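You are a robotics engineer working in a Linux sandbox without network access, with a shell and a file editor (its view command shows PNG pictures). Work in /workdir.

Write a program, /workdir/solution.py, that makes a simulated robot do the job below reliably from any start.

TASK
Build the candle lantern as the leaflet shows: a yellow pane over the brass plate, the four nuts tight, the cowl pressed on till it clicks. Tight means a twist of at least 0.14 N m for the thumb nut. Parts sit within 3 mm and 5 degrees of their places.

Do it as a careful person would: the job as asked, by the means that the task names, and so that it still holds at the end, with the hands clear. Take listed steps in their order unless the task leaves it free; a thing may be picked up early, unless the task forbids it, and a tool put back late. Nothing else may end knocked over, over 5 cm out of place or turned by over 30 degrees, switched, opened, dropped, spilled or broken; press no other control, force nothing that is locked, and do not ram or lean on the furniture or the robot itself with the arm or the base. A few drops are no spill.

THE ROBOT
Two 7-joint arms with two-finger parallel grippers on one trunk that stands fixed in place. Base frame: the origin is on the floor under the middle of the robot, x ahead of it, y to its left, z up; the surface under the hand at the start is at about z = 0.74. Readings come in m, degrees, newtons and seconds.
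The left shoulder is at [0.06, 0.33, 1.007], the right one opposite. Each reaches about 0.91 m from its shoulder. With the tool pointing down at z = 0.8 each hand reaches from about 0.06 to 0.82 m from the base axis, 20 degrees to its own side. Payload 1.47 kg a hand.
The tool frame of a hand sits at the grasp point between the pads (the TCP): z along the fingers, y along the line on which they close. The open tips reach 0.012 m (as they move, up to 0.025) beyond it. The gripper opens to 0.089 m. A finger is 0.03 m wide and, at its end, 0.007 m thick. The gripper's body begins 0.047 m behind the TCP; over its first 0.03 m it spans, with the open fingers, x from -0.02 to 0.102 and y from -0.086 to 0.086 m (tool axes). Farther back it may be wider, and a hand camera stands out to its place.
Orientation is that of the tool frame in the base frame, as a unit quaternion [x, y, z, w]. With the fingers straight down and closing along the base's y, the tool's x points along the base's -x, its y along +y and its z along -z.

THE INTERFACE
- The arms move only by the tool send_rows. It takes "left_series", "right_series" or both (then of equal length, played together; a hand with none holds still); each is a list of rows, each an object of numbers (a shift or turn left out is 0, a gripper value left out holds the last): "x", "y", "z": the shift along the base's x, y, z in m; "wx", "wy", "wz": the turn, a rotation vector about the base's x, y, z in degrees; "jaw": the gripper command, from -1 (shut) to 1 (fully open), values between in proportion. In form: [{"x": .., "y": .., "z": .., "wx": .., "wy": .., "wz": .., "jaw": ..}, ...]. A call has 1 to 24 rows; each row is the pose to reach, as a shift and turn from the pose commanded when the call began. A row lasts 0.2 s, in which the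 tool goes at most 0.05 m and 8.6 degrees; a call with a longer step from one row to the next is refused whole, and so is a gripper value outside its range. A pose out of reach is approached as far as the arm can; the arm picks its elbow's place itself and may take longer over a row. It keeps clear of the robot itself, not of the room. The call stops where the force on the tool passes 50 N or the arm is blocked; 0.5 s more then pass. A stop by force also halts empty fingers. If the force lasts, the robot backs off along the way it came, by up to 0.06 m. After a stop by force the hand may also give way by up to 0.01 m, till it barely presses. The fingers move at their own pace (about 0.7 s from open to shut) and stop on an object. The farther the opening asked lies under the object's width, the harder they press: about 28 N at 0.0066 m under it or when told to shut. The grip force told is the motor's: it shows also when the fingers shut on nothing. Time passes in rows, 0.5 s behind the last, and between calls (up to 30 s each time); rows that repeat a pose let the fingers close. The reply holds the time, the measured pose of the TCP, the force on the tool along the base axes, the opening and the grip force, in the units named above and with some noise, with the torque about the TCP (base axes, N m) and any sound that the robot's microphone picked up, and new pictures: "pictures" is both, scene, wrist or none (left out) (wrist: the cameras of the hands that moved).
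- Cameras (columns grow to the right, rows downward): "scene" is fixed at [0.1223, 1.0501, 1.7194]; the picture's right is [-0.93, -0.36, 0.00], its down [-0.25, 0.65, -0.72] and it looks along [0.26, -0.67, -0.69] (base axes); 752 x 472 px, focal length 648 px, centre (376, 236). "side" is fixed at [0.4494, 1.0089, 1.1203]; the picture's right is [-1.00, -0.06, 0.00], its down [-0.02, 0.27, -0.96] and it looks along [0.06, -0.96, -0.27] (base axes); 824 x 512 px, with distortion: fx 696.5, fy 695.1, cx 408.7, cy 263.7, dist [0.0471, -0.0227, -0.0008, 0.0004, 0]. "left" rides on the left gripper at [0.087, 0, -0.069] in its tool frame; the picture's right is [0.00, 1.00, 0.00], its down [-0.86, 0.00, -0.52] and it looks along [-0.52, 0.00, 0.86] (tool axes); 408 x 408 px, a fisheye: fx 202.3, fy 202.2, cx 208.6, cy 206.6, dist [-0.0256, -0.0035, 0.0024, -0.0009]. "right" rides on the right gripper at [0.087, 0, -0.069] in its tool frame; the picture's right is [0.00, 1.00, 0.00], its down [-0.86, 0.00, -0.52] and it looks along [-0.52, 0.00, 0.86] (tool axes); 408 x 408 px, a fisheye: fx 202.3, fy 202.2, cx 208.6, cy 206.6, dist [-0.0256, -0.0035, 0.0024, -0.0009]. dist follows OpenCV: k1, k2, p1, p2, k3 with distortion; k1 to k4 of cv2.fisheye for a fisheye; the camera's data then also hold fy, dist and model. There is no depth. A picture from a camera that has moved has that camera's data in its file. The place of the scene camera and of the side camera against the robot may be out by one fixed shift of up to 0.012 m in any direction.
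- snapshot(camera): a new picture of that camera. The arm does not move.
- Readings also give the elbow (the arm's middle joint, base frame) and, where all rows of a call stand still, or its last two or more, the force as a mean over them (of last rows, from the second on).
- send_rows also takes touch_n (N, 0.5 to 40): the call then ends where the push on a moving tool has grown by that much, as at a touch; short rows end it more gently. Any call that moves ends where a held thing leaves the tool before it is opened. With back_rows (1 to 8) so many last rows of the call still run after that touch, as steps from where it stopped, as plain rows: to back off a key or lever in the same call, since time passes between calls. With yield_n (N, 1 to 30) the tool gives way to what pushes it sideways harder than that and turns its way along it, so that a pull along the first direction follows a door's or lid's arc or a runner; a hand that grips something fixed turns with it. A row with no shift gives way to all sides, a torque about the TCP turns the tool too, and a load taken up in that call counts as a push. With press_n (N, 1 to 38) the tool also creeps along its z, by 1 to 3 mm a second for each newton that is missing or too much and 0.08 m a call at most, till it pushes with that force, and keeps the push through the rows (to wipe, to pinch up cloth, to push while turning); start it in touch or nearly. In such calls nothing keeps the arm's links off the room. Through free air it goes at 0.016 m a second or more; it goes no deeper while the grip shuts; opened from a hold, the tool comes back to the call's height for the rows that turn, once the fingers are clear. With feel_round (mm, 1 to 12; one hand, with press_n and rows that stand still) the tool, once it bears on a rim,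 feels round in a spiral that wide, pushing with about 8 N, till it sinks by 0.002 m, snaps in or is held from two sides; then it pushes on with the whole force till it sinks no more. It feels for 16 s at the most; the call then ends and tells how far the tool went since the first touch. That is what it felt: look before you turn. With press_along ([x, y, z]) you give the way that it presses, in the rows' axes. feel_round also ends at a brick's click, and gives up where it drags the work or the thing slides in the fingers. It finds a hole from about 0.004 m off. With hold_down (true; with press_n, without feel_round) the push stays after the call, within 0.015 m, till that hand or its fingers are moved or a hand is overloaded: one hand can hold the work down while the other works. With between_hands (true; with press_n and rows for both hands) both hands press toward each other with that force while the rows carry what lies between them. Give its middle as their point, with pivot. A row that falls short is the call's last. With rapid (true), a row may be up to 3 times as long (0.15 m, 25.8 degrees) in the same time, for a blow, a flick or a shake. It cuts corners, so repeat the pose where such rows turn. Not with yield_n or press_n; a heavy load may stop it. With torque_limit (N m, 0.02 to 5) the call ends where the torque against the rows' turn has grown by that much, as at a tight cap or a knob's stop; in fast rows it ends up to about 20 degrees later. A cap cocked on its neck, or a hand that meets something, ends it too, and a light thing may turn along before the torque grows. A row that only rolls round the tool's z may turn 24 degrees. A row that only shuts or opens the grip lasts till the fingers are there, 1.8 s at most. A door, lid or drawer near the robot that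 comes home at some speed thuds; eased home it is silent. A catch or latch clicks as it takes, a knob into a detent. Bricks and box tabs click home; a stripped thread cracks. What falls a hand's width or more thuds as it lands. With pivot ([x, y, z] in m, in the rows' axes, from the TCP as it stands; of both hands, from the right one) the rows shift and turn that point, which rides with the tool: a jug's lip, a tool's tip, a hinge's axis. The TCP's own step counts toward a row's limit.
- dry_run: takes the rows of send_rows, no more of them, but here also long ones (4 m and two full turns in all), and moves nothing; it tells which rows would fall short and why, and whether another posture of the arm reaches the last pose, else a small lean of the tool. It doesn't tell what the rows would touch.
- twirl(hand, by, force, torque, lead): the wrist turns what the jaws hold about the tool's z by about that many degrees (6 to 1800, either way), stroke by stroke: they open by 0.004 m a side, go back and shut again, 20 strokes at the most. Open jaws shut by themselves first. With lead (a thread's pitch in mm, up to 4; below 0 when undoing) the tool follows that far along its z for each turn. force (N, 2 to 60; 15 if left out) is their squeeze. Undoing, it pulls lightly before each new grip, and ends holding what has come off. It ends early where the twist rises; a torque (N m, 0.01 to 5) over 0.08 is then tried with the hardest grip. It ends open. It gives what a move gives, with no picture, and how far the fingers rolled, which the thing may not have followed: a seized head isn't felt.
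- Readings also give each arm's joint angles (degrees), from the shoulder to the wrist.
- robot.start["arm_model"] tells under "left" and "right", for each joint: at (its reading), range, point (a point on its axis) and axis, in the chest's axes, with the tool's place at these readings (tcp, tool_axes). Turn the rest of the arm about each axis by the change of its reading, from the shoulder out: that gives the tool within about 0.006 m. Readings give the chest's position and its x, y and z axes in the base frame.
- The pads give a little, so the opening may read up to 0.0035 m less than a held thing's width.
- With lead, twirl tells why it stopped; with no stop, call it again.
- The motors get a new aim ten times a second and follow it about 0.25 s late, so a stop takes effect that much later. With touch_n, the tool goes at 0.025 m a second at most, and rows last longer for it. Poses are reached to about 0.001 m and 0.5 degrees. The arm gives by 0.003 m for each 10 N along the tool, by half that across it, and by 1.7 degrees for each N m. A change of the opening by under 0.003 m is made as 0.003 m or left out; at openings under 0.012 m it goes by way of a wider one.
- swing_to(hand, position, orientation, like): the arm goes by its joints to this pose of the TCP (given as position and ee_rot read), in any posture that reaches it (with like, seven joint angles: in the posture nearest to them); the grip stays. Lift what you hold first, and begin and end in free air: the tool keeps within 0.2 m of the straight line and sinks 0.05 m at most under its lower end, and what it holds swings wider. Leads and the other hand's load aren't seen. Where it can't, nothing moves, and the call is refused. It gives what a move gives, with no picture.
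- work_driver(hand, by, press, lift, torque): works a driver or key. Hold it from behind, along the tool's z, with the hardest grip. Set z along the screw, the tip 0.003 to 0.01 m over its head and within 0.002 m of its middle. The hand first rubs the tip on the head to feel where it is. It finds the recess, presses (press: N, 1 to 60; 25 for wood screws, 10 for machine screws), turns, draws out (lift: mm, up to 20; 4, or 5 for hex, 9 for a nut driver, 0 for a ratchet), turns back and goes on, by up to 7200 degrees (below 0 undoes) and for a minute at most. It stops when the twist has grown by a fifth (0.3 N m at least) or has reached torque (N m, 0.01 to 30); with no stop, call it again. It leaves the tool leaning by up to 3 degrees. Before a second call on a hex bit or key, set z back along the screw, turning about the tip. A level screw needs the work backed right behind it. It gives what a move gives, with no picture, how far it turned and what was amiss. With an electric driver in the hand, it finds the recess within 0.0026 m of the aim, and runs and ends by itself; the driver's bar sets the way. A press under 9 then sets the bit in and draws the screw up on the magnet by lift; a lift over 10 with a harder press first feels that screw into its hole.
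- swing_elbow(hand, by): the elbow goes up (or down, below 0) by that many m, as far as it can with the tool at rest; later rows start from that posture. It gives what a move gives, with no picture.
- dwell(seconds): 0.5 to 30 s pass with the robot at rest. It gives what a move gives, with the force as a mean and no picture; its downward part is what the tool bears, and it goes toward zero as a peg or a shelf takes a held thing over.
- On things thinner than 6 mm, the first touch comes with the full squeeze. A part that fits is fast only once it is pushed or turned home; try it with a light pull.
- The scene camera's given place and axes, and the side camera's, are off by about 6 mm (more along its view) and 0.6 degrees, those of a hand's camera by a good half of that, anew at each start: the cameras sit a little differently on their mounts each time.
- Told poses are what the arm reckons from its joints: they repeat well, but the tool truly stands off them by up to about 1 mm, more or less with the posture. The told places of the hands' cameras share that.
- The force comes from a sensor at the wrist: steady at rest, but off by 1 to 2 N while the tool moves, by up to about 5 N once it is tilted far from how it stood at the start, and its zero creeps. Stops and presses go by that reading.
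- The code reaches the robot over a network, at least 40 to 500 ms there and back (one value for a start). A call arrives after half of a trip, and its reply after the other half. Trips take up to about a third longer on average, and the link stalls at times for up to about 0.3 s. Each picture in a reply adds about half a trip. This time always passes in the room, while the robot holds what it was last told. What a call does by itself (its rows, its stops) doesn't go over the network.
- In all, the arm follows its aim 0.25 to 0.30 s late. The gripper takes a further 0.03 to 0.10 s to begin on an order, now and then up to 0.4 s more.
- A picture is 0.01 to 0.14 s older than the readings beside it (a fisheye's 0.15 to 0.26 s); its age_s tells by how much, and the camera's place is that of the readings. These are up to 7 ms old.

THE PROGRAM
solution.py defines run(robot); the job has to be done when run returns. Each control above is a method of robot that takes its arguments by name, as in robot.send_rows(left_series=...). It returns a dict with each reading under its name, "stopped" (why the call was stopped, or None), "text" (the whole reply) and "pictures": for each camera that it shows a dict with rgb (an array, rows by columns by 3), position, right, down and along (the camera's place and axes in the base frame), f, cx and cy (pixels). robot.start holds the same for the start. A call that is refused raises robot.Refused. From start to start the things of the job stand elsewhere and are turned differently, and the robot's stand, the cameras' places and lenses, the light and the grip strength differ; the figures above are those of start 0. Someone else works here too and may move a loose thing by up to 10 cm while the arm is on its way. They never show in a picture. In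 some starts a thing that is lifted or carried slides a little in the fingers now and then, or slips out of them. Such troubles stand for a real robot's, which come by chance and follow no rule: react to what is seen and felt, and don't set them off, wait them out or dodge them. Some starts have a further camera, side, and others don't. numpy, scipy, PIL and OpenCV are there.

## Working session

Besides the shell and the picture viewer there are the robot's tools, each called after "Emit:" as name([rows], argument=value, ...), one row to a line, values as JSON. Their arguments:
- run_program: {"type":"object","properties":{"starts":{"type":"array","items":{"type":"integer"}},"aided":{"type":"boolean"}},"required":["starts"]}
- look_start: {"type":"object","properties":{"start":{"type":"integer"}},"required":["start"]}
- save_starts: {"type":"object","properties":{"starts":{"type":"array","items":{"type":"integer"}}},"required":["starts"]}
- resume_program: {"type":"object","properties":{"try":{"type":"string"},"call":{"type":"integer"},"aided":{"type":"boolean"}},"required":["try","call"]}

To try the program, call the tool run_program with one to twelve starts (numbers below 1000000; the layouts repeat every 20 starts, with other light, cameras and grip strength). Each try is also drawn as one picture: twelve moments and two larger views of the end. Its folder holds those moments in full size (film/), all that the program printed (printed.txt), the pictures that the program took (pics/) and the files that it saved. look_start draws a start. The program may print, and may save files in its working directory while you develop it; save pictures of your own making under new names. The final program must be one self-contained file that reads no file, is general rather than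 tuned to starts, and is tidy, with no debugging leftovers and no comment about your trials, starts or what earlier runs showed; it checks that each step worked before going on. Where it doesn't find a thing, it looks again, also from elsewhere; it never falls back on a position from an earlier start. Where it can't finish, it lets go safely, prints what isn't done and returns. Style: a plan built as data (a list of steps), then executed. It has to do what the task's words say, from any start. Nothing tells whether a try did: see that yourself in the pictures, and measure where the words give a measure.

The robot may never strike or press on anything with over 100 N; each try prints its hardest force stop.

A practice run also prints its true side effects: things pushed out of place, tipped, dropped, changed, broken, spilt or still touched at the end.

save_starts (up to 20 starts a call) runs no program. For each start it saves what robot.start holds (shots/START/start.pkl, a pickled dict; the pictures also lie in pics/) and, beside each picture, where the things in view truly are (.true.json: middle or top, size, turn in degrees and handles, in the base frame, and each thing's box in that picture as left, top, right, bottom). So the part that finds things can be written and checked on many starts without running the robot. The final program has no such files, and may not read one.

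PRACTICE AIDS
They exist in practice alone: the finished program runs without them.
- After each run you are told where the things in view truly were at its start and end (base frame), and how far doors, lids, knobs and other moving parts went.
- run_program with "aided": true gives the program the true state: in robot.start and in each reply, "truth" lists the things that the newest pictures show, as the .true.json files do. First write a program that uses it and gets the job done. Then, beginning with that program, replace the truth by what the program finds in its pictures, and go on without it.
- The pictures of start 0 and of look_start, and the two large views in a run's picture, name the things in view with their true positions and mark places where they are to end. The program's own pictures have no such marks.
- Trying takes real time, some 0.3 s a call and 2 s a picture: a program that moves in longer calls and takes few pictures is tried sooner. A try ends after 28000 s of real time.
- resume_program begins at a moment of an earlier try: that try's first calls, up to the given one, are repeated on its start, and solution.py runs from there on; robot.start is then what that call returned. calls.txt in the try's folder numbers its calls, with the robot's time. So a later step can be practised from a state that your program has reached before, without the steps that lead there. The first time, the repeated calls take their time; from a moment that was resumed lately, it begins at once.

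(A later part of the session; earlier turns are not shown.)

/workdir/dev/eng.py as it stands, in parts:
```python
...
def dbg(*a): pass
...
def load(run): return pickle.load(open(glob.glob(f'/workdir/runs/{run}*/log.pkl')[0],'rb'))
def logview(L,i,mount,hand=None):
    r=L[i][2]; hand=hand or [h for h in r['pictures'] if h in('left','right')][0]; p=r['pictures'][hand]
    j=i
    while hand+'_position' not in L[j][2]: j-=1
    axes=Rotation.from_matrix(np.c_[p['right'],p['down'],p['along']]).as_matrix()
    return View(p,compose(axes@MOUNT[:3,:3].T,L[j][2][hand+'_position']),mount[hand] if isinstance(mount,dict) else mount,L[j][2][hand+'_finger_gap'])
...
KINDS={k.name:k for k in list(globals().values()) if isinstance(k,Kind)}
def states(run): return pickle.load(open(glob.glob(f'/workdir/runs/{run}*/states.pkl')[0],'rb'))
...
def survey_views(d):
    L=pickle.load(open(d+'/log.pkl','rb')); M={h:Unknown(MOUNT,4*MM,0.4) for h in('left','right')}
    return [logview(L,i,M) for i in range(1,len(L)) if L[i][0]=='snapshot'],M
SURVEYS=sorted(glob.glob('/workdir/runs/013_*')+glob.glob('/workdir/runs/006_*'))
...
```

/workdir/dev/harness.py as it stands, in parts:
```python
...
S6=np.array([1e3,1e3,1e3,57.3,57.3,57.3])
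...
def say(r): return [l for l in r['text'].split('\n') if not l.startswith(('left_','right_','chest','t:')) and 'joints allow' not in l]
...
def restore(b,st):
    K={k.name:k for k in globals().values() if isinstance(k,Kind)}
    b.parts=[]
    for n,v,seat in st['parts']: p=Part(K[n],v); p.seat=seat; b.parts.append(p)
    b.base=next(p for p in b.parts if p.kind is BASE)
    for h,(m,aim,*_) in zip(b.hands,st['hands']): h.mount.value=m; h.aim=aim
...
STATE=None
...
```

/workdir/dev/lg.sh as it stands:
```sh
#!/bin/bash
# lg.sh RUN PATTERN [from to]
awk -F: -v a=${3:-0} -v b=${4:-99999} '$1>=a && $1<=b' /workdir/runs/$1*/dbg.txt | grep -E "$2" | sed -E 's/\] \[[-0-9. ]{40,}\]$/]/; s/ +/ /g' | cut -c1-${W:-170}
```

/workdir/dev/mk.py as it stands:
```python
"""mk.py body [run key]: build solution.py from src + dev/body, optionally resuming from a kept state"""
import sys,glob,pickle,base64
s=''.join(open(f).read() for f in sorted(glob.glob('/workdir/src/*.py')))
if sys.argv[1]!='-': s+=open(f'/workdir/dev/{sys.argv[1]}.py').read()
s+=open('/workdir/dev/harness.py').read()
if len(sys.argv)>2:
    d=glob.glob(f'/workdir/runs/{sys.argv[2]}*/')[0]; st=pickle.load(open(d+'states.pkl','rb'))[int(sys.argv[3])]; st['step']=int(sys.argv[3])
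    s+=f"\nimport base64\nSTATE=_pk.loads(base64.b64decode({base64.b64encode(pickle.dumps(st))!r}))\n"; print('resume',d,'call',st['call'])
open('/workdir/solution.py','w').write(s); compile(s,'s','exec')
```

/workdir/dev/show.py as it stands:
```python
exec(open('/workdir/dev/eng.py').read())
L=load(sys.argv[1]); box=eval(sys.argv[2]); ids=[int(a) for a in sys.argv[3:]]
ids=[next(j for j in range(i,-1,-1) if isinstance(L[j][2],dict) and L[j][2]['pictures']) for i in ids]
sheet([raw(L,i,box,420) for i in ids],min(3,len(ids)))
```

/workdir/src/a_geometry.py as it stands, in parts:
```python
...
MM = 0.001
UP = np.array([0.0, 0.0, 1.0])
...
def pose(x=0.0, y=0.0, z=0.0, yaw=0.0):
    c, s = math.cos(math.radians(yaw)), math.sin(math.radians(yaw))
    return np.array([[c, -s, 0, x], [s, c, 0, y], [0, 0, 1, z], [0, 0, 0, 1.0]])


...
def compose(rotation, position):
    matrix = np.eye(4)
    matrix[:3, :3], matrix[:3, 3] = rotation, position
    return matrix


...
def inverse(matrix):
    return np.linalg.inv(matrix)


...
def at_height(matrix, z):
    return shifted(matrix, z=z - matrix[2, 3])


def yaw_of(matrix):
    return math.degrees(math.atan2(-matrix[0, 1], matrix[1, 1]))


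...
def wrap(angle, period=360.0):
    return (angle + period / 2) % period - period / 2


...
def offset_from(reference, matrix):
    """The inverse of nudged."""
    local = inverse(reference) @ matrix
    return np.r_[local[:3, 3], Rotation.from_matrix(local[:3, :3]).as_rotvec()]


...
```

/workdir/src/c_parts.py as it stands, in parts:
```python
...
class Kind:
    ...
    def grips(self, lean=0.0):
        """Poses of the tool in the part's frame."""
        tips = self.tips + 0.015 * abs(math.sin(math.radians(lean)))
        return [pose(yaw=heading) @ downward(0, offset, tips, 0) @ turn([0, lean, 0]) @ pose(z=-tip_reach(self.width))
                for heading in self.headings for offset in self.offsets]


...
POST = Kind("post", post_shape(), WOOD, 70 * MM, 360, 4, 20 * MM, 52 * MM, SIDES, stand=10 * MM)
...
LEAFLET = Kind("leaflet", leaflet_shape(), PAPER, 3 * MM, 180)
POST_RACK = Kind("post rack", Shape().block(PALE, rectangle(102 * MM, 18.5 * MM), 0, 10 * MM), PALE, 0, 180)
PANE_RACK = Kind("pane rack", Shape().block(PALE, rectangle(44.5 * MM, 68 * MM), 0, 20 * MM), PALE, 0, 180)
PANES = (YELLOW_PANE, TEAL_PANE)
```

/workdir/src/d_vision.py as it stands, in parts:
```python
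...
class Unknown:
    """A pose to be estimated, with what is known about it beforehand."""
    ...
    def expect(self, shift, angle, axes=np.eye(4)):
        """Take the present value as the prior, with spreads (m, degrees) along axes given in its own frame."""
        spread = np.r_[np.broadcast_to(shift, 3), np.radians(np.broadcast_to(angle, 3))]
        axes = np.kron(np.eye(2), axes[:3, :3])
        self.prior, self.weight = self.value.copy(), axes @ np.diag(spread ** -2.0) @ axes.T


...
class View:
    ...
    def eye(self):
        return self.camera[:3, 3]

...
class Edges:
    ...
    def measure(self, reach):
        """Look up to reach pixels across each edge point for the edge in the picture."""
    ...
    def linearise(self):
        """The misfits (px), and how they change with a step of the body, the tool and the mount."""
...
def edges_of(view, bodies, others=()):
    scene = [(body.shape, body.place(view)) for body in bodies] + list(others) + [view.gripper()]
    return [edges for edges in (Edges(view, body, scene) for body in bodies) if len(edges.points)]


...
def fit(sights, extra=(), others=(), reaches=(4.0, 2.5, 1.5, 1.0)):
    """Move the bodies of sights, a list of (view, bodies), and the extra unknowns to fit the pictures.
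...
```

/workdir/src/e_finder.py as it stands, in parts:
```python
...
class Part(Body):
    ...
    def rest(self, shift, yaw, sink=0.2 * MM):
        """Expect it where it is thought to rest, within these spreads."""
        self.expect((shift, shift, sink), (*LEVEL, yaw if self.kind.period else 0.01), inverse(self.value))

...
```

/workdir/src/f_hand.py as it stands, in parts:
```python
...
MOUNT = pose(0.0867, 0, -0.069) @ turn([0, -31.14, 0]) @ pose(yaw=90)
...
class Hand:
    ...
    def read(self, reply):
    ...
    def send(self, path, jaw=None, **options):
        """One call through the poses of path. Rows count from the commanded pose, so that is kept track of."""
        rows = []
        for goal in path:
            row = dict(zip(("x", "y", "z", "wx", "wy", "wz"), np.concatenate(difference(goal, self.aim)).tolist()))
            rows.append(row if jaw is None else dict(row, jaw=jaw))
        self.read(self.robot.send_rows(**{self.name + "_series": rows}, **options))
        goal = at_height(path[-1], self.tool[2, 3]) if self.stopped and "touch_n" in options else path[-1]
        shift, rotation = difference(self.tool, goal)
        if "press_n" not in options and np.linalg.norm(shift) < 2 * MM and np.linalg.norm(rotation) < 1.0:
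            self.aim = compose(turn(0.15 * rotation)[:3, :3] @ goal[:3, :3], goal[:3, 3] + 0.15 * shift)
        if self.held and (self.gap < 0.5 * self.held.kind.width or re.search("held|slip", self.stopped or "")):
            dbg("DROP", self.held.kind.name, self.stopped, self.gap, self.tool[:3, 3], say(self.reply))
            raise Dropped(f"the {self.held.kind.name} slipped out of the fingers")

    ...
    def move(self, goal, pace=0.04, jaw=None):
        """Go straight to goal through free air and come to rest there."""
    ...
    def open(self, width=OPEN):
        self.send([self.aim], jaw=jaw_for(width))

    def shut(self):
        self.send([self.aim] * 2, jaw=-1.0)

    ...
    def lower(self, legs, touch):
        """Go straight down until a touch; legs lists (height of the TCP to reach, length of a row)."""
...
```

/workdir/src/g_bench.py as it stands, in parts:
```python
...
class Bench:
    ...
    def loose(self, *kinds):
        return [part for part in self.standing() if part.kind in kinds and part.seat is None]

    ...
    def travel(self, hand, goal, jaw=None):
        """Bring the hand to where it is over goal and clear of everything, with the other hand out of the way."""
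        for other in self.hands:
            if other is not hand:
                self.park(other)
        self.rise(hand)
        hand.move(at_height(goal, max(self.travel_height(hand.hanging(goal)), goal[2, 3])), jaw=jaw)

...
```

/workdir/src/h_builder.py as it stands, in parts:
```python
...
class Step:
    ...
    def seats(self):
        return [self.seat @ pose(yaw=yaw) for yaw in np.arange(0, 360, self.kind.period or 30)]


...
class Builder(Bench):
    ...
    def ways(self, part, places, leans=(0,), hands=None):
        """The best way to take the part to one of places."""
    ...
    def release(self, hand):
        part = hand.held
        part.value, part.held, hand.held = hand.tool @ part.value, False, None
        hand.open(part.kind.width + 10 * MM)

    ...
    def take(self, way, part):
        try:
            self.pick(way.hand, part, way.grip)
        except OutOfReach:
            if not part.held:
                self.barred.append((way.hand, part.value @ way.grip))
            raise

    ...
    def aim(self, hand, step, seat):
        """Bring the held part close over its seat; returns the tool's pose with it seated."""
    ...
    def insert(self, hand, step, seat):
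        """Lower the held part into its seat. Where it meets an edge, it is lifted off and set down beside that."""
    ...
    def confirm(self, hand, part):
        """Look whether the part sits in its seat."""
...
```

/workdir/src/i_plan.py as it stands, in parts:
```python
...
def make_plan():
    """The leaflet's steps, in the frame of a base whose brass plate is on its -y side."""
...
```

View /workdir/dev/a.png

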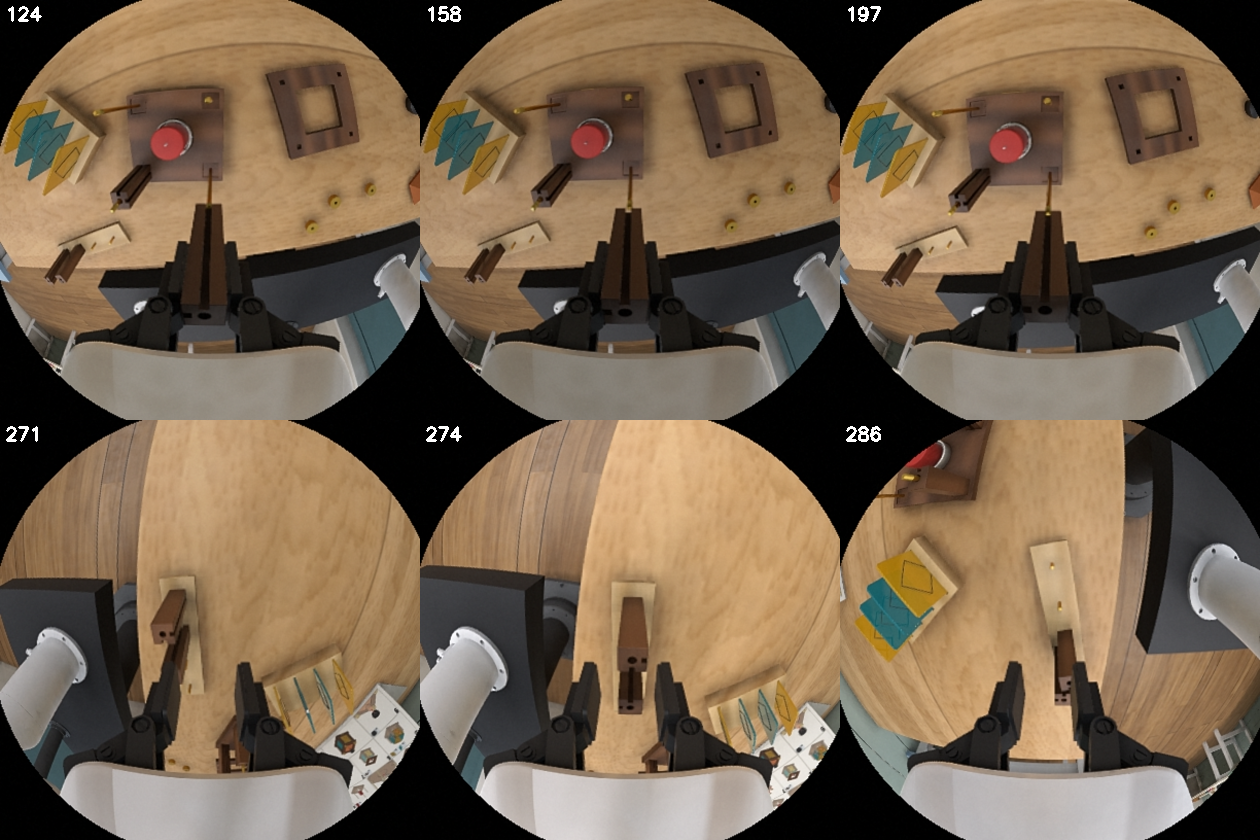

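```bash
cd /workdir && grep -l feel_round runs/*/calls.txt dev/*.py; grep -h feel_round runs/*/calls.txt | cut -c1-250 | head; echo; W=200 dev/lg.sh 014_start42 . 109 160 | grep -v grooves | head -30
```

```text
109: lantern [base [457.44 169.96 740.71] yaw 80.52 n [-0.02 0. ] sup 0.73/690] 0.75
109: confirm [post [419.62 222.87 753.67] yaw -99.34 n [-0.05 -0.03] sup 0.99/81] 0.84 [ 0.04 -0.01 -0.02 0.03 0.03 0.14]
109: KEEP 3
109: STEP post 2 over its rod left 1.5
111: sight [post [315.98 329.8 740.32] yaw -79.62 n [ 0.02 -0.01] sup 0.88/102] 0.95 [2.34 6.2 0.34]
114: sight [post [314.29 329.39 741.6 ] yaw -80.30 n [0.02 0. ] sup 0.69/243] 0.96 [-1.69 -0.42 1.28]
117: shut 0.0202 [-0.2 -0.2 0.1]
121: held 0 [ 0.52 0.31 -0.48] [post [ 0.61 0.31 76.82] yaw -179.87 n [ 0.09 -0.1 ] sup 0.62/120]
121: lantern [base [457.52 170.17 740.52] yaw 80.68 n [0.04 0.01] sup 0.91/491] 0.92
121: error [ -0.43 0.42 -140.47] [0.03 0.01 0.7 ]
124: held 2 [ 0.52 0.05 -0.36] [post [ 0.61 0.05 76.94] yaw -179.95 n [ 0.09 -0. ] sup 0.58/112]
124: lantern [base [457.28 170.28 740.4 ] yaw 80.68 n [0.07 0.01] sup 0.91/986] 0.91
124: error [ -0.23 -0.16 -115.87] [-0.08 0.04 0.13]
126: settled 2 0.2354 [-0.12 0.12 0.13]
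127: lowered, short 101.5 [-0.2 0. -0.1] [ 0. -0.04 0.01] True
130: settled 2 0.2457 [-0.13 0.01 0.13]
131: lowered, short 101.2 [0. 0. 0.] [ 0. -0.01 0.02] True
134: settled 2 0.2221 [-0.13 0.01 0.13]
135: lowered, short 100.7 [ 0. -0.3 0. ] [0.07 0. 0.02] True
141: settled 5 0.1136 [-0.03 -0.23 0.1 ]
142: lowered, short 100.2 [-0.2 -0.2 -0.1] [ 0.04 -0.04 0.02] True
144: settled 1 0.2506 [-0.02 -0. -0.29]
145: lowered, short 79.97 [-0.5 -0.3 -1.5] [ 0.01 -0.07 0.02] True
151: settled 5 0.1457 [-0.01 0.11 0.24]
152: lowered, short 99.87 [-0.6 -0.1 0.2] [ 0.05 -0.01 0.02] True
154: settled 1 0.2095 [-0.01 0.11 0.24]
155: lowered, short 79.17 [-0.3 -0.1 -1.5] [ 0.05 -0.07 0.02] True
158: held SLID -3 [-0.67 0.01 -5.46] [post [-0.58 0.01 71.84] yaw -179.94 n [ 1.78 -0.02] sup 0.82/113]
158: lantern [base [457.8 169.31 740.36] yaw 81.03 n [0.05 0.05] sup 0.82/523] 0.84
158: error [ 0.96 -1.21 -122.37] [-0.25 -1.64 0.52]
```

```bash
cd /workdir && W=200 dev/lg.sh 014_start43 "held|lantern|error|STEP" 70 260 | head -44; W=200 dev/lg.sh 014_start43 mounts;  W=200 dev/lg.sh 014_start42 mounts
```

```text
70: lantern [base [595.88 32.3 739.81] yaw 121.36 n [-0.06 -0.17] sup 0.75/756] 0.76
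70: STEP post 1 over its rod right 1.376
82: held 0 [-0.1 0.14 -0.17] [post [ 0.07 0.14 76.69] yaw -90.03 n [-0.25 0.04] sup 0.91/119]
82: lantern [base [596.24 32.7 740.14] yaw 121.28 n [-0.03 -0.19] sup 0.70/560] 0.72
82: error [ 0.43 0.72 -138.71] [-0.14 0.14 -0.08]
85: held 0 [-0.01 0.16 -0.26] [post [ 0.16 0.16 76.6 ] yaw -90.02 n [-0.28 0.04] sup 0.92/110]
85: lantern [base [596.26 32.66 740.49] yaw 121.19 n [-0.1 -0.21] sup 0.69/1123] 0.73
85: error [ 0.2 -0.37 -115.89] [-0.17 0.09 -0.24]
118: lantern [base [596.86 32.21 740.38] yaw 120.52 n [-0.13 -0.19] sup 0.60/691] 0.63
118: STEP post 2 over its rod right 1.345
130: held -2 [-0.23 0.03 -0.54] [post [-0.08 0.03 77.28] yaw 179.92 n [-0.52 0.11] sup 0.93/119]
130: lantern [base [596.89 32.39 740.59] yaw 120.92 n [-0.13 -0.06] sup 0.70/469] 0.76
130: error [ 1.26 0.8 -139.4 ] [-0.46 -0.05 0. ]
133: held -2 [-0.15 0.05 -0.53] [post [-0. 0.05 77.3 ] yaw 179.93 n [-0.54 0.12] sup 0.92/117]
133: lantern [base [596.91 32.3 740.67] yaw 120.80 n [-0.15 -0.06] sup 0.69/925] 0.76
133: error [ -0.25 -0.37 -115.77] [ 0.03 0.06 -0.2 ]
169: held -2 [-0.11 0.02 -0.64] [post [ 0.04 0.02 77.19] yaw 179.91 n [-0.53 0.09] sup 0.90/117]
169: lantern [base [597.24 32.42 740.58] yaw 120.96 n [-0.16 -0.04] sup 0.66/490] 0.74
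169: error [ 1.05 0.12 -116.19] [ 0.06 -0. 0.29]
209: lantern [base [597.03 32.46 740.59] yaw 121.20 n [-0.11 -0.1 ] sup 0.61/527] 0.7
209: STEP post 3 over its rod left 4.045
222: held -2 [-0.28 0.36 -0.67] [post [ 0.54 0.36 76.62] yaw 0.08 n [-0.47 0.01] sup 0.93/71]
222: lantern [base [597.11 32.42 740.69] yaw 121.13 n [-0.1 -0.04] sup 0.76/278] 0.83
222: error [ 0.47 0.11 -139.75] [ 0.28 0.33 -0.08]
225: held -2 [-0.34 0.36 -0.73] [post [ 0.48 0.36 76.55] yaw 0.05 n [-0.42 0.01] sup 0.86/65]
225: lantern [base [596.98 32.68 740.76] yaw 121.12 n [-0.15 -0.02] sup 0.83/508] 0.89
225: error [ -0.47 0.33 -115.71] [-0.12 -0.24 -0.15]
238: lantern [base [597.98 32.65 740.54] yaw 120.35 n [-0.13 -0.03] sup 0.93/198] 0.85
238: STEP post 4 over its rod left 1.307
250: held 0 [ 0.31 0.44 -0.66] [post [-0.21 0.44 76.68] yaw -89.95 n [-0.06 -0. ] sup 0.92/105]
250: lantern [base [598.05 32.2 740.44] yaw 120.26 n [-0.18 -0.02] sup 0.78/352] 0.79
250: error [ 0.67 -0.24 -139.95] [ 0.24 -0.12 0.14]
253: held 0 [ 0.44 0.4 -0.75] [post [-0.07 0.4 76.59] yaw -89.91 n [-0.07 0.01] sup 0.96/113]
253: lantern [base [598.12 32.23 740.52] yaw 120.28 n [-0.23 -0.02] sup 0.81/697] 0.88
253: error [ -0.38 -0.08 -115.03] [ 0.24 -0.2 0.22]
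20: mounts [-1.84 1.77 -3.9 -0.3 -0.12 0.37] [ 3.3 -0.78 -4.8 -0.45 0.02 0.08]
20: mounts [ 4.32 -2.58 -5.38 0.07 0.43 -0.04] [-2.4 2.11 0.62 0.35 0.05 -0.36]
```

```bash
cd /workdir && cat > dev/x1.py <<'E'

def run(robot):
    b=Builder(robot); restore(b,STATE); step=make_plan()[STATE['step']]; seats=step.seats()
    places=[b.base.value@s for s in seats]
    way,part=min(((b.ways(p,places),p) for p in b.loose(step.kind)),key=lambda q:q[0].cost)
    b.take(way,part); hand=way.hand; seat=seats[way.index]
    b.travel(hand,b.base.value@seat@inverse(part.value))
    for off,r,n in [((0,0),3,6),((1.2,0),3,6),((0,1.2),3,4),((-1.2,0),2,4),((0,-1.2),4,8),((1.5,1.5),4,8)]:
        goal=b.aim(hand,step,seat); seated=goal[2,3]; entry=seated+step.entry-seat[2,3]; before=b.base.value
        hand.move(at_height(goal@pose(off[0]*MM,off[1]*MM),entry+2*MM))
        line=f"off {off}"
        for k in range(4):
            t=hand.reply['t']
            hand.send([hand.aim]*2,press_n=n,feel_round=r if hand.tool[2,3]-seated>0.05 else 1.5)
            short=(hand.tool[2,3]-seated)*1000
            print(line,k,f"t {hand.reply['t']-t:.1f} short {short:.1f}",(inverse(goal)@hand.tool)[:2,3]*1000,hand.force,str(say(hand.reply))[:230])
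            if short<0.8: break
            if 10<short<100:
                hand.lower([(seated+6*MM,0.01)],3)
        hand.move(at_height(hand.aim,entry+8*MM),0.01)
        b.aim(hand,step,seat); print('  base moved',offset_from(before,b.base.value)[[0,1,5]]*S6[[0,1,5]],'in hand',(part.value-part.grasp)[:3,3]*1000)
E
python dev/mk.py x1 014_start43 3
```

```text
resume /workdir/runs/014_start43/ call 118
```

Emit:
resume_program(try="014_start43", call=118)

```text
start 43: the program ran to its end; ended at 460 s after 55 calls; force stops 0; side effects: lantern post is still touched; picture: runs/015_start43/film.png
truly, at the start (base frame, m): lantern base middle [0.595, 0.031, 0.802], turned 121.0 degrees; candle dish middle [0.368, -0.044, 0.748], turned 125.0 degrees; stub candle middle [0.431, -0.122, 0.762], turned -28.0 degrees; grooved post middle [0.366, 0.27, 0.795], turned -76.0 degrees; yellow pane middle [0.482, 0.219, 0.791], turned -101.0 degrees; grooved post middle [0.379, 0.221, 0.795], turned 104.0 degrees; teal pane middle [0.516, 0.212, 0.791], turned -101.0 degrees; grooved post middle [0.391, 0.173, 0.795], turned 14.0 degrees; yellow pane middle [0.585, 0.198, 0.791], turned -101.0 degrees; grooved post middle [0.403, 0.124, 0.795], turned -76.0 degrees; teal pane middle [0.55, 0.205, 0.791], turned -101.0 degrees; top frame middle [0.55, -0.235, 0.745], turned -78.0 degrees; copper hood middle [0.345, -0.371, 0.765], turned -43.0 degrees; thumb nut middle [0.327, 0.023, 0.747], turned 42.0 degrees; thumb nut middle [0.366, -0.242, 0.747], turned -111.0 degrees; thumb nut middle [0.597, -0.108, 0.747], turned 150.0 degrees
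truly, at the end (base frame, m): lantern base middle [0.593, 0.024, 0.802], turned 117.0 degrees; candle dish middle [0.594, 0.024, 0.761], turned 122.0 degrees; stub candle middle [0.595, 0.024, 0.779], turned -30.0 degrees; grooved post middle [0.366, 0.27, 0.795], turned -76.0 degrees; yellow pane middle [0.482, 0.219, 0.791], turned -101.0 degrees; grooved post middle [0.578, -0.035, 0.892], turned 28.0 degrees; teal pane middle [0.516, 0.212, 0.791], turned -101.0 degrees; grooved post middle [0.532, 0.044, 0.798], turned -63.0 degrees; yellow pane middle [0.585, 0.198, 0.791], turned -101.0 degrees; grooved post middle [0.403, 0.124, 0.795], turned -76.0 degrees; teal pane middle [0.55, 0.205, 0.791], turned -101.0 degrees; top frame middle [0.55, -0.235, 0.745], turned -78.0 degrees; copper hood middle [0.345, -0.371, 0.765], turned -43.0 degrees; thumb nut middle [0.327, 0.023, 0.747], turned 42.0 degrees; thumb nut middle [0.366, -0.242, 0.747], turned -111.0 degrees; thumb nut middle [0.597, -0.108, 0.747], turned 150.0 degrees
off (0, 0) 0 t 10.3 short 32.1 [-2.56  0.09] [ 0.  -0.3 -0.5] ['the right tool went since the first touch: [-0.0024, -0.0009, -0.0775]']
off (0, 0) 1 t 17.5 short -0.9 [-1.91 -0.28] [0.3 0.3 5.2] ['the right tool went since the first touch: [0.0001, 0.0002, -0.0032]']
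  base moved [-0.04  1.41 -0.64] in hand [-0.55  0.12 -0.58]
off (1.2, 0) 0 t 12.3 short 32.0 [-0.57  2.66] [ 0.4 -0.1 -0.1] ['the right tool went since the first touch: [0.0, -0.0029, -0.0772]']
off (1.2, 0) 1 t 17.8 short -1.5 [-1.71  2.87] [ 0.7 -0.2  5. ] ['the right tool went since the first touch: [-0.001, -0.0006, -0.003]']
  base moved [-2.71  0.15 -0.13] in hand [-2.12 -0.02  0.26]
off (0, 1.2) 0 t 10.6 short 42.4 [-1.78  1.24] [ 0.3 -0.5 -0.5] ['the right tool went since the first touch: [-0.0015, -0.001, -0.0655]']
off (0, 1.2) 1 t 18.1 short -2.1 [-1.83  0.95] [-1.1 -1.1  3.5] ['the right tool went since the first touch: [-0.0002, 0.0004, -0.003]']
  base moved [-1.4  -0.49 -0.38] in hand [-1.24  0.05 -0.41]
off (-1.2, 0) 0 t 12.7 short 30.1 [-1.89  0.26] [ 0.3 -0.7 -0.4] []
off (-1.2, 0) 1 t 17.9 short 0.6 [-1.82  0.02] [ 1.2 -1.3  4.2] ['the right tool went since the first touch: [-0.0002, 0.0003, -0.0002]']
  base moved [-0.18 -0.31 -0.53] in hand [-0.86  0.12 -0.7 ]
off (0, -1.2) 0 t 11.9 short 31.9 [-2.41  2.25] [ 0.2 -0.7 -0.6] ['the right tool went since the first touch: [-0.0011, -0.0043, -0.0766]']
off (0, -1.2) 1 t 17.5 short -2.2 [-4.03  2.24] [2.3 0.5 6.8] ['the right tool went since the first touch: [-0.0013, -0.0011, -0.0035]']
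  base moved [-2.2   3.66 -0.93] in hand [-2.08  0.06 -0.48]
Traceback (most recent call last):
  File "solution.py", line 1679, in run
    try: _run(REC)
         ~~~~^^^^^
  File "solution.py", line 1631, in run
    hand.send([hand.aim]*2,press_n=n,feel_round=r if hand.tool[2,3]-seated>0.05 else 1.5)
    ~~~~~~~~~^^^^^^^^^^^^^^^^^^^^^^^^^^^^^^^^^^^^^^^^^^^^^^^^^^^^^^^^^^^^^^^^^^^^^^^^^^^^
  File "solution.py", line 893, in send
    raise Dropped(f"the {self.held.kind.name} slipped out of the fingers")
<run_path>.Dropped: the post slipped out of the fingers

SLID 0 hops 0 calls 173 real 193 cpu 9
```

```bash
cd /workdir && W=600 dev/lg.sh 015 "DROP"; python - <<'E'
exec(open('/workdir/dev/eng.py').read())
L=load('015')
for i,(k,kw,r) in enumerate(L):
    if kw.get('feel_round'): print(i,kw['feel_round'],kw['press_n'],r['right_wrist_torque'],r['right_finger_gap'],[k for k in r if not k.startswith(('left','right','chest'))],r['stopped'])
print(L[-1][2]['text'][-900:])
E
```

```text
173: DROP post stopped in row 2 (right hand): it sank and bears again, or is held from two sides; the commanded pose is now the measured one 0.0201 [ 0.58 -0.03 0.92] ['the right tool went since the first touch: [-0.0034, 0.0035, -0.0167]', 'stopped in row 2 (right hand): it sank and bears again, or is held from two sides; the commanded pose is now the measured one']
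135 3 6 [0.04, 0.0, 0.0] 0.0201 ['stopped', 'text', 't', 'the right tool went since the first touch', 'pictures'] None
137 1.5 6 [0.06, -0.08, 0.01] 0.0201 ['stopped', 'text', 't', 'the right tool went since the first touch', 'pictures'] None
143 3 6 [0.05, -0.04, 0.01] 0.0201 ['stopped', 'text', 't', 'the right tool went since the first touch', 'pictures'] None
145 1.5 6 [0.08, 0.06, -0.02] 0.0201 ['stopped', 'text', 't', 'the right tool went since the first touch', 'pictures'] None
151 3 4 [0.03, 0.02, 0.01] 0.0201 ['stopped', 'text', 't', 'the right tool went since the first touch', 'pictures'] None
153 1.5 4 [0.09, -0.04, 0.01] 0.0201 ['stopped', 'text', 't', 'the right tool went since the first touch', 'pictures'] None
158 2 4 [0.08, 0.07, 0.01] 0.0201 ['stopped', 'text', 't', 'pictures'] None
160 1.5 4 [0.02, 0.05, -0.01] 0.0201 ['stopped', 'text', 't', 'the right tool went since the first touch', 'pictures'] None
165 4 8 [0.1, 0.04, 0.02] 0.0201 ['stopped', 'text', 't', 'the right tool went since the first touch', 'pictures'] None
167 1.5 8 [0.08, -0.06, -0.01] 0.0201 ['stopped', 'text', 't', 'the right tool went since the first touch', 'pictures'] None
173 4 8 [0.1, -0.04, 0.01] 0.0201 ['stopped', 'text', 't', 'the right tool went since the first touch', 'stopped in row 2 (right hand)', 'pictures'] stopped in row 2 (right hand): it sank and bears again, or is held from two sides; the commanded pose is now the measured one
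t_torque: [0.01, -0.02, -0.01]
left_finger_gap: 0.0564
left_finger_force: 0.1
left_joint angles: [-83.5, -25.9, 37.4, 122.5, 15.5, 79.1, -51.8]
left_elbow: [0.0811, 0.2371, 1.2892]
right_position: [0.5784, -0.0339, 0.9211]
right_ee_rot: [0.97, 0.245, -0.002, 0.005]
right_contact_force: [-0.6, -0.8, -0.2]
right_mean force: [0.61, 0.23, 6.41]
right_wrist_torque: [0.1, -0.04, 0.01]
right_finger_gap: 0.0201
right_finger_force: 25.5
right_joint angles: [-102.7, -50.1, 108.5, 85.3, 47.2, 79.1, -25.1]
right_elbow: [0.16, -0.111, 1.1821]
right joints allow a turn about the tool's z of: [210.0, -160.0]
the right tool went since the first touch: [-0.0034, 0.0035, -0.0167]
chest position: [0.0001, 0.0001, 1.007]
chest axes: [[1.0, 0.0, 0.0], [0.0, 1.0, 0.0], [0.0, 0.0, 1.0]]
stopped in row 2 (right hand): it sank and bears again, or is held from two sides; the commanded pose is now the measured one
```

```bash
cd /workdir && python - <<'E'
p='src/f_hand.py'; s=open(p).read()
s=s.replace("""re.search("held|slip", self.stopped or "")""",""""left the tool" in (self.stopped or "")""")
open(p,'w').write(s)
E
sed -i '/^import re$/d' src/a_geometry.py
cat > dev/x2.py <<'E'

def run(robot):
    b=Builder(robot); restore(b,STATE); step=make_plan()[STATE['step']]; seats=step.seats()
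    places=[b.base.value@s for s in seats]
    way,part=min(((b.ways(p,places),p) for p in b.loose(step.kind)),key=lambda q:q[0].cost)
    b.take(way,part); hand=way.hand; seat=seats[way.index]
    b.insert(hand,step,seat); before=b.base.value
    z0=hand.tool[2,3]; b.release(hand); centre=hand.aim; total=0
    def rep(tag): print(tag,f"t {hand.reply['t']:.0f} roll {hand.side*hand.joints[6]:.0f}",(hand.tool-centre)[:3,3]*1000,hand.force,hand.torque,hand.gap,str(hand.stopped)[:90])
    def spin(by,pace,**kw):
        n=math.ceil(abs(by)/pace); hand.send([hand.aim@pose(yaw=by*(i+1)/n) for i in range(n)],**kw)
    for k in range(12):
        allowed=hand.reply[hand.name+' joints allow a turn about the tool\'s z of'] if hand.name+' joints allow a turn about the tool\'s z of' in hand.reply else [v for q,v in hand.reply.items() if 'allow' in q and hand.name in q][0]
        back=max(min(allowed)+25,-310)
        spin(back,23.5)
        hand.aim=compose(hand.aim[:3,:3],centre[:3,3]-UP*min(total/360*0.8,5)*MM); hand.send([hand.aim]); hand.shut(); j=hand.joints[6]
        spin(300,23.5,press_n=6,torque_limit=0.12); total+=abs(hand.joints[6]-j); rep(f'fwd {allowed} {total:.0f}')
        if hand.stopped: break
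        hand.open(0.032)
    hand.open(0.032); spin(-60,20); hand.shut(); rep('regrip')
    for k in range(10):
        hand.send([hand.aim@pose(yaw=y) for y in (1,2,3,3,3,3)],press_n=6); rep('slow')
    spin(30,2,press_n=6,torque_limit=0.16); rep('limit')
    hand.open(0.032); rep('open')
    part.seat=seat; part.value=b.base.value@seat; b.confirm(hand,part)
    print('base moved',offset_from(before,b.base.value)[[0,1,5]]*S6[[0,1,5]],part.value[:3,3]*1000)
E
python dev/mk.py x2 014_start43 11
```

```text
resume /workdir/runs/014_start43/ call 470
```

Emit:
resume_program(try="014_start43", call=470)

```text
start 43: the program ran to its end; ended at 841 s after 8 calls; force stops 0; side effects: none; picture: runs/016_start43/film.png
truly, at the start (base frame, m): lantern base middle [0.595, 0.031, 0.802], turned 121.0 degrees; candle dish middle [0.368, -0.044, 0.748], turned 125.0 degrees; stub candle middle [0.431, -0.122, 0.762], turned -28.0 degrees; grooved post middle [0.366, 0.27, 0.795], turned -76.0 degrees; yellow pane middle [0.482, 0.219, 0.791], turned -101.0 degrees; grooved post middle [0.379, 0.221, 0.795], turned 104.0 degrees; teal pane middle [0.516, 0.212, 0.791], turned -101.0 degrees; grooved post middle [0.391, 0.173, 0.795], turned 14.0 degrees; yellow pane middle [0.585, 0.198, 0.791], turned -101.0 degrees; grooved post middle [0.403, 0.124, 0.795], turned -76.0 degrees; teal pane middle [0.55, 0.205, 0.791], turned -101.0 degrees; top frame middle [0.55, -0.235, 0.745], turned -78.0 degrees; copper hood middle [0.345, -0.371, 0.765], turned -43.0 degrees; thumb nut middle [0.327, 0.023, 0.747], turned 42.0 degrees; thumb nut middle [0.366, -0.242, 0.747], turned -111.0 degrees; thumb nut middle [0.597, -0.108, 0.747], turned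 150.0 degrees
truly, at the end (base frame, m): lantern base middle [0.595, 0.033, 0.802], turned 120.0 degrees; candle dish middle [0.596, 0.033, 0.761], turned 125.0 degrees; stub candle middle [0.597, 0.033, 0.779], turned -27.0 degrees; grooved post middle [0.658, 0.016, 0.798], turned 120.0 degrees; yellow pane middle [0.48, 0.219, 0.791], turned -101.0 degrees; grooved post middle [0.578, -0.03, 0.798], turned 29.0 degrees; teal pane middle [0.577, 0.071, 0.799], turned 28.0 degrees; grooved post middle [0.532, 0.05, 0.798], turned -60.0 degrees; yellow pane middle [0.583, 0.199, 0.791], turned -101.0 degrees; grooved post middle [0.403, 0.124, 0.795], turned -76.0 degrees; teal pane middle [0.615, -0.01, 0.871], turned 28.0 degrees; top frame middle [0.55, -0.235, 0.745], turned -78.0 degrees; copper hood middle [0.345, -0.371, 0.765], turned -43.0 degrees; thumb nut middle [0.327, 0.023, 0.747], turned 42.0 degrees; thumb nut middle [0.424, -0.322, 0.747], turned -106.0 degrees; thumb nut middle [0.597, -0.108, 0.747], turned 150.0 degrees
Traceback (most recent call last):
  File "solution.py", line 1683, in run
    try: _run(REC)
         ~~~~^^^^^
  File "solution.py", line 1622, in run
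    b.take(way,part); hand=way.hand; seat=seats[way.index]
    ~~~~~~^^^^^^^^^^
  File "solution.py", line 1360, in take
    self.pick(way.hand, part, way.grip)
    ~~~~~~~~~^^^^^^^^^^^^^^^^^^^^^^^^^^
  File "solution.py", line 1305, in pick
    raise Moved(f"the {kind.name} is not where it was")
<run_path>.Moved: the nut is not where it was

SLID 0 hops 0 calls 478 real 10 cpu 3
```

```bash
cd /workdir && W=190 dev/lg.sh 014_start42 "sight|held|lantern|error|settled|lowered" 412 466 | sed -E 's/\] \[[-0-9. ]{30,}.*$/]/' | head -34; python dev/show.py 014_start42 "(208,220,90)" 424 427 462 >/dev/null; cp dev/a.png dev/b.png; python dev/show.py 014_start40 None 279 227 230; python - <<'E'
import cv2,numpy as np
cv2.imwrite('/workdir/dev/a.png',np.vstack([cv2.imread('/workdir/dev/b.png'),cv2.imread('/workdir/dev/a.png')]))
E
```

```text
412: lantern [base [456.33 167.28 740.3 ] yaw 80.92 n [-0.06 0.1 ] sup 0.91/251] 0.89
414: sight [yellow pane [553.03 381.23 747.82] yaw -52.91 n [-0.03 -0.08] sup 0.91/103] 0.76 [-0.05 -1.02 -0.16]
417: sight [yellow pane [552.98 381.22 747.88] yaw -52.76 n [-0.05 -0.08] sup 0.85/155] 0.64 [-0.05 -0.01 0.06]
424: held -2 [-0.26 0.24 -0.73] [yellow pane [ 0.29 0.24 73.89] yaw -179.96 n [-0.04 0.05] sup 0.90/167]
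424: lantern [base [456.14 167.48 740.29] yaw 80.91 n [-0.12 0.07] sup 0.94/225] 0.95
424: error [ 0.39 -0.56 -137.52] [ 0.27 -0.03 0.02]
427: held 0 [-0.3 0.27 -0.71] [yellow pane [ 0.24 0.27 73.91] yaw -179.93 n [-0.04 0.03] sup 0.80/188]
427: lantern [base [456.41 167.44 740.28] yaw 80.91 n [-0.17 0.09] sup 0.95/491] 0.93
427: error [ 0.54 0.24 -92.89] [ 0.2 -0.06 -0.12]
430: settled 3 0.1465 [ 0.1 0.02 -0.18]
431: lowered, short 87.69 [-0.1 0.2 0.7] [-0.01 -0.01 0.04] True
438: settled 6 0.2009 [ 0.18 -0.07 -0.18]
439: lowered, short 87.49 [0.2 0.1 0.7] [-0.01 0.03 0.04] True
443: settled 3 0.3139 [-0.05 0.19 -0.18]
444: lowered, short 87.59 [0. 0.4 0.5] [-0.05 0. 0.04] True
446: settled 1 0.229 [ 0.18 -0.07 0.16]
447: lowered, short 87.29 [0.1 0.2 0.6] [-0.03 -0.01 0.03] True
451: settled 3 0.2675 [-0.39 -0.1 -0.13]
452: lowered, short 87.19 [0. 0.3 1. ] [-0.01 0. 0.03] True
454: settled 1 0.1474 [-0.13 0.12 -0.11]
455: lowered, short 87.49 [0.4 0.4 0.5] [-0.05 0.06 0.03] True
458: settled 2 0.2507 [-0.13 0.12 -0.11]
459: lowered, short 87.59 [0. 0.2 0.7] [0.01 0. 0.03] True
462: held 0 [-0.31 0.27 -0.75] [yellow pane [ 0.24 0.27 73.87] yaw -179.92 n [-0.02 0.03] sup 0.81/193]
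462: lantern [base [456.42 167.51 740.37] yaw 80.99 n [-0.13 0.08] sup 0.97/270] 0.97
462: error [ -0.23 -0.51 -91.97] [-0.04 0.15 0.12]
464: settled 2 0.1658 [-0.12 0.15 0.05]
465: lowered, short 0.2682 [-0.2 0.2 0.4] [-0.05 -0.05 0.04] True
```

View /workdir/dev/a.png

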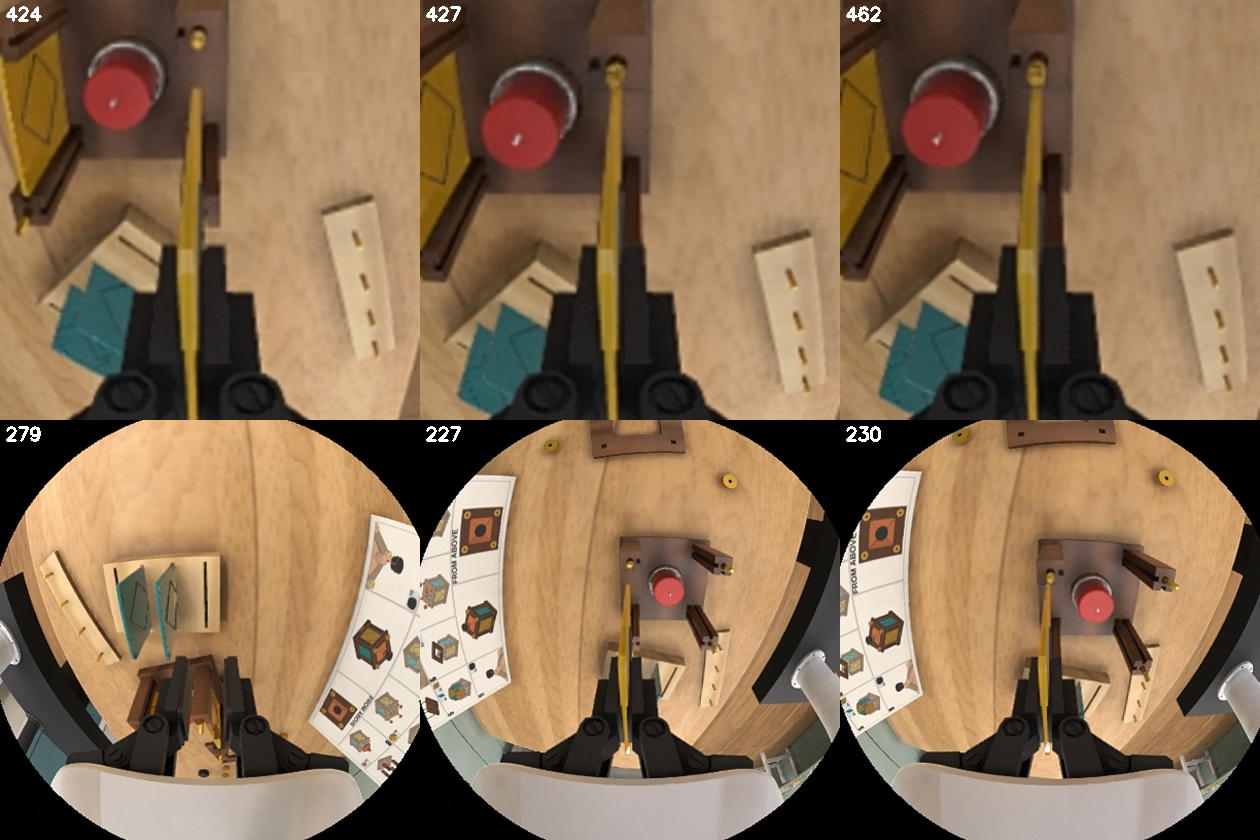

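```bash
cd /workdir && cat > dev/t19.py <<'E'
exec(open('/workdir/dev/eng.py').read())
import re
def tool(L,i,h): r=L[i][2]; return compose(Rotation.from_quat(r[h+'_ee_rot']).as_matrix(),r[h+'_position'])
for run in sys.argv[2:]:
  L=load(run); lines=open(glob.glob(f'/workdir/runs/{run}*/dbg.txt')[0]).read().split('\n'); groups=[]
  for l in lines:
    if 'STEP' in l: groups.append([l,[]])
    if ': settled' in l: last=int(l.split(':')[0])
    if ': lowered' in l: groups[-1][1].append((last,int(l.split(':')[0]),float(l.split()[3])))
  for name,hops in groups:
    if sys.argv[1] not in name or len(hops)<2: continue
    h=name.split()[-2]; print(run,name)
    ref=tool(L,hops[-1][0],h)@pose(z=0.075)
    for a,b,s in hops:
        o=offset_from(ref,tool(L,a,h)@pose(z=0.075)); e=offset_from(ref,tool(L,b,h)@pose(z=0.075))
        print(f"   {s:6.1f} settled x {o[0]*1e3:5.2f} y {o[1]*1e3:5.2f} yaw {o[5]*57.3:5.2f} | after x {e[0]*1e3:5.2f} y {e[1]*1e3:5.2f} yaw {e[5]*57.3:5.2f}")
E
python dev/t19.py pane 014_start40 014_start42 014_start43
```

```text
014_start40 215: STEP yellow pane 1 into its grooves left 3.898
     87.4 settled x  0.08 y -0.90 yaw  0.00 | after x  0.22 y -1.46 yaw  0.00
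      0.4 settled x  0.00 y  0.00 yaw  0.00 | after x  0.54 y  0.68 yaw  0.00
014_start40 246: STEP yellow pane 2 into its grooves left 4.059
     87.4 settled x  0.44 y -0.73 yaw -0.00 | after x  0.65 y -1.71 yaw -0.00
      0.5 settled x -0.00 y  0.00 yaw -0.00 | after x  0.69 y -0.10 yaw -0.00
014_start42 412: STEP yellow pane 2 into its grooves left 4.482
     87.7 settled x  0.03 y -0.48 yaw -0.07 | after x -0.30 y -1.22 yaw -0.07
     87.5 settled x -0.11 y -1.35 yaw -0.07 | after x -0.53 y -2.12 yaw -0.07
     87.6 settled x -0.07 y  0.12 yaw -0.07 | after x -0.34 y -0.41 yaw -0.07
     87.3 settled x -0.05 y -0.35 yaw -0.73 | after x  0.22 y -0.58 yaw -0.73
     87.2 settled x -0.09 y -0.30 yaw  0.98 | after x  0.05 y -0.71 yaw  0.98
     87.5 settled x  0.82 y -0.54 yaw  0.00 | after x  0.72 y -1.21 yaw  0.00
     87.6 settled x -0.92 y -0.66 yaw  0.00 | after x -0.60 y -0.59 yaw  0.00
      0.3 settled x  0.00 y  0.00 yaw  0.00 | after x -0.10 y  0.62 yaw  0.00
014_start43 346: STEP yellow pane 2 into its grooves left 3.945
     87.1 settled x -0.20 y -0.68 yaw -0.00 | after x  0.04 y -1.48 yaw -0.00
      0.6 settled x  0.00 y  0.00 yaw -0.00 | after x  0.07 y -0.45 yaw -0.00
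014_start43 377: STEP teal pane 1 into its grooves left 3.87
     86.7 settled x -0.07 y -0.72 yaw  0.11 | after x  0.06 y -0.65 yaw  0.11
      0.0 settled x  0.00 y  0.00 yaw  0.00 | after x -0.45 y  0.53 yaw  0.11
```

```bash
cd /workdir && cat > dev/t20.py <<'E'
exec(open('/workdir/dev/eng.py').read())
import re
for run in ('014_start40','014_start42','014_start43'):
  L=load(run); S=states(run); lines=open(glob.glob(f'/workdir/runs/{run}*/dbg.txt')[0]).read().split('\n')
  ids=[i for i in range(1,21) if L[i][0]=='snapshot']
  for du,dv in ((0,0),(-0.5,-0.5),(0.5,0.5)):
    M={h:Unknown(MOUNT,4*MM,0.4) for h in('left','right')}
    for h,m in zip(M,S[0]['hands']): M[h].value=m[0]
    V=[logview(L,i,M) for i in ids]
    for v in V: v.centre=v.centre+[du,dv]
    P=[Part(KINDS[n],val) for n,val,seat in S[0]['parts'] if n not in('leaflet','post rack','pane rack')]
    P=[p for p in P if not(p.kind is POST and p.value[2,3]<0.745)]
    for p in P: p.value=pose(*p.value[:2,3],0.74+p.kind.stand,yaw_of(p.value)); p.rest(4*MM,5)
    cov=fit([(v,P) for v in V],[v.slack for v in V]+list(M.values()),[],(3,1.5,1,1))
    E=[e for v in V for e in edges_of(v,P)]
    for e in E: e.measure(1.0)
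    cost=sum((e.weight*e.trust*np.log1p((e.linearise()[0]/0.35)**2)).sum() for e in E)/sum((e.weight*e.trust).sum() for e in E)
    res={'left':[],'right':[]}; kind=None
    for l in lines:
        if 'STEP' in l: hand=l.split()[-2]
        m=re.match(r'(\d+): held  -?\d .*?\] \[([a-z ]+) \[ *(\S+) +(\S+) +([-\d.]+) *\] yaw (\S+)',l)
        if m and m[2] in('post','candle') and len(res[hand])<6:
            v=logview(L,int(m[1]),M); v.centre=v.centre+[du,dv]; K=KINDS[m[2]]; p=Part(K,np.eye(4)); p.held=True
            g=min(K.grips(),key=lambda g:abs(wrap(yaw_of(inverse(g))-float(m[6])))); p.value=inverse(g)
            p.expect((0.6*MM,0.6*MM,1*MM),(0.12,0.25,0.35),inverse(p.value)); fit([(v,[p])],(),[],(2.5,1.5,1)); res[hand].append((p.value-inverse(g))[:3,3]*1000)
    print(run[-2:],du,f"cost {cost:.4f}",*[f"{h[0]} {offset_from(MOUNT,M[h].value)*S6} held {np.mean(res[h],0) if res[h] else ''}" for h in M])
  print('   sd',np.sqrt(np.diag(cov[M['left']]))*S6)
E
python dev/t20.py
```

```text
40 0 cost 0.4601 l [ 4.99  0.82  1.86 -0.11  0.09  0.18] held [-0.03  0.3  -0.59] r [ 2.47  2.33 -6.05  0.15 -0.04 -0.03] held 
40 -0.5 cost 0.4555 l [ 4.96  0.82  1.78  0.04 -0.05  0.17] held [ 0.01  0.27 -0.66] r [ 2.4   2.13 -6.16  0.27 -0.18 -0.05] held 
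40 0.5 cost 0.4617 l [ 5.06  0.84  1.88 -0.25  0.23  0.19] held [-0.06  0.35 -0.59] r [ 2.54  2.56 -5.88  0.04  0.09 -0.01] held 
   sd [0.29 0.29 0.29 0.05 0.05 0.05]
42 0 cost 0.4865 l [ 4.15 -2.64 -5.25  0.08  0.45 -0.03] held [0.25 0.13 0.05] r [-2.34  2.28  0.67  0.38  0.04 -0.34] held [ 0.    0.54 -0.42]
42 -0.5 cost 0.4877 l [ 4.15 -2.71 -5.33  0.22  0.3  -0.04] held [0.33 0.13 0.04] r [-2.39  2.07  0.57  0.5  -0.1  -0.36] held [ 0.15  0.5  -0.4 ]
42 0.5 cost 0.4915 l [ 4.17 -2.62 -5.24 -0.07  0.59 -0.03] held [0.22 0.14 0.05] r [-2.26  2.46  0.78  0.26  0.17 -0.32] held [-0.13  0.58 -0.43]
   sd [0.31 0.31 0.32 0.05 0.05 0.05]
43 0 cost 0.5644 l [-1.93  1.72 -3.66 -0.29 -0.1   0.37] held [ 0.31  0.35 -0.58] r [ 3.26 -0.65 -4.67 -0.44  0.02  0.09] held [-0.04  0.08 -0.41]
43 -0.5 cost 0.5694 l [-1.93  1.73 -3.72 -0.15 -0.24  0.36] held [ 0.33  0.36 -0.62] r [ 3.13 -0.95 -4.74 -0.33 -0.11  0.08] held [ 0.12 -0.   -0.31]
43 0.5 cost 0.5612 l [-1.94  1.79 -3.61 -0.43  0.05  0.39] held [ 0.27  0.35 -0.58] r [ 3.41 -0.44 -4.63 -0.55  0.15  0.1 ] held [-0.15  0.18 -0.48]
   sd [0.31 0.34 0.34 0.05 0.05 0.05]
```

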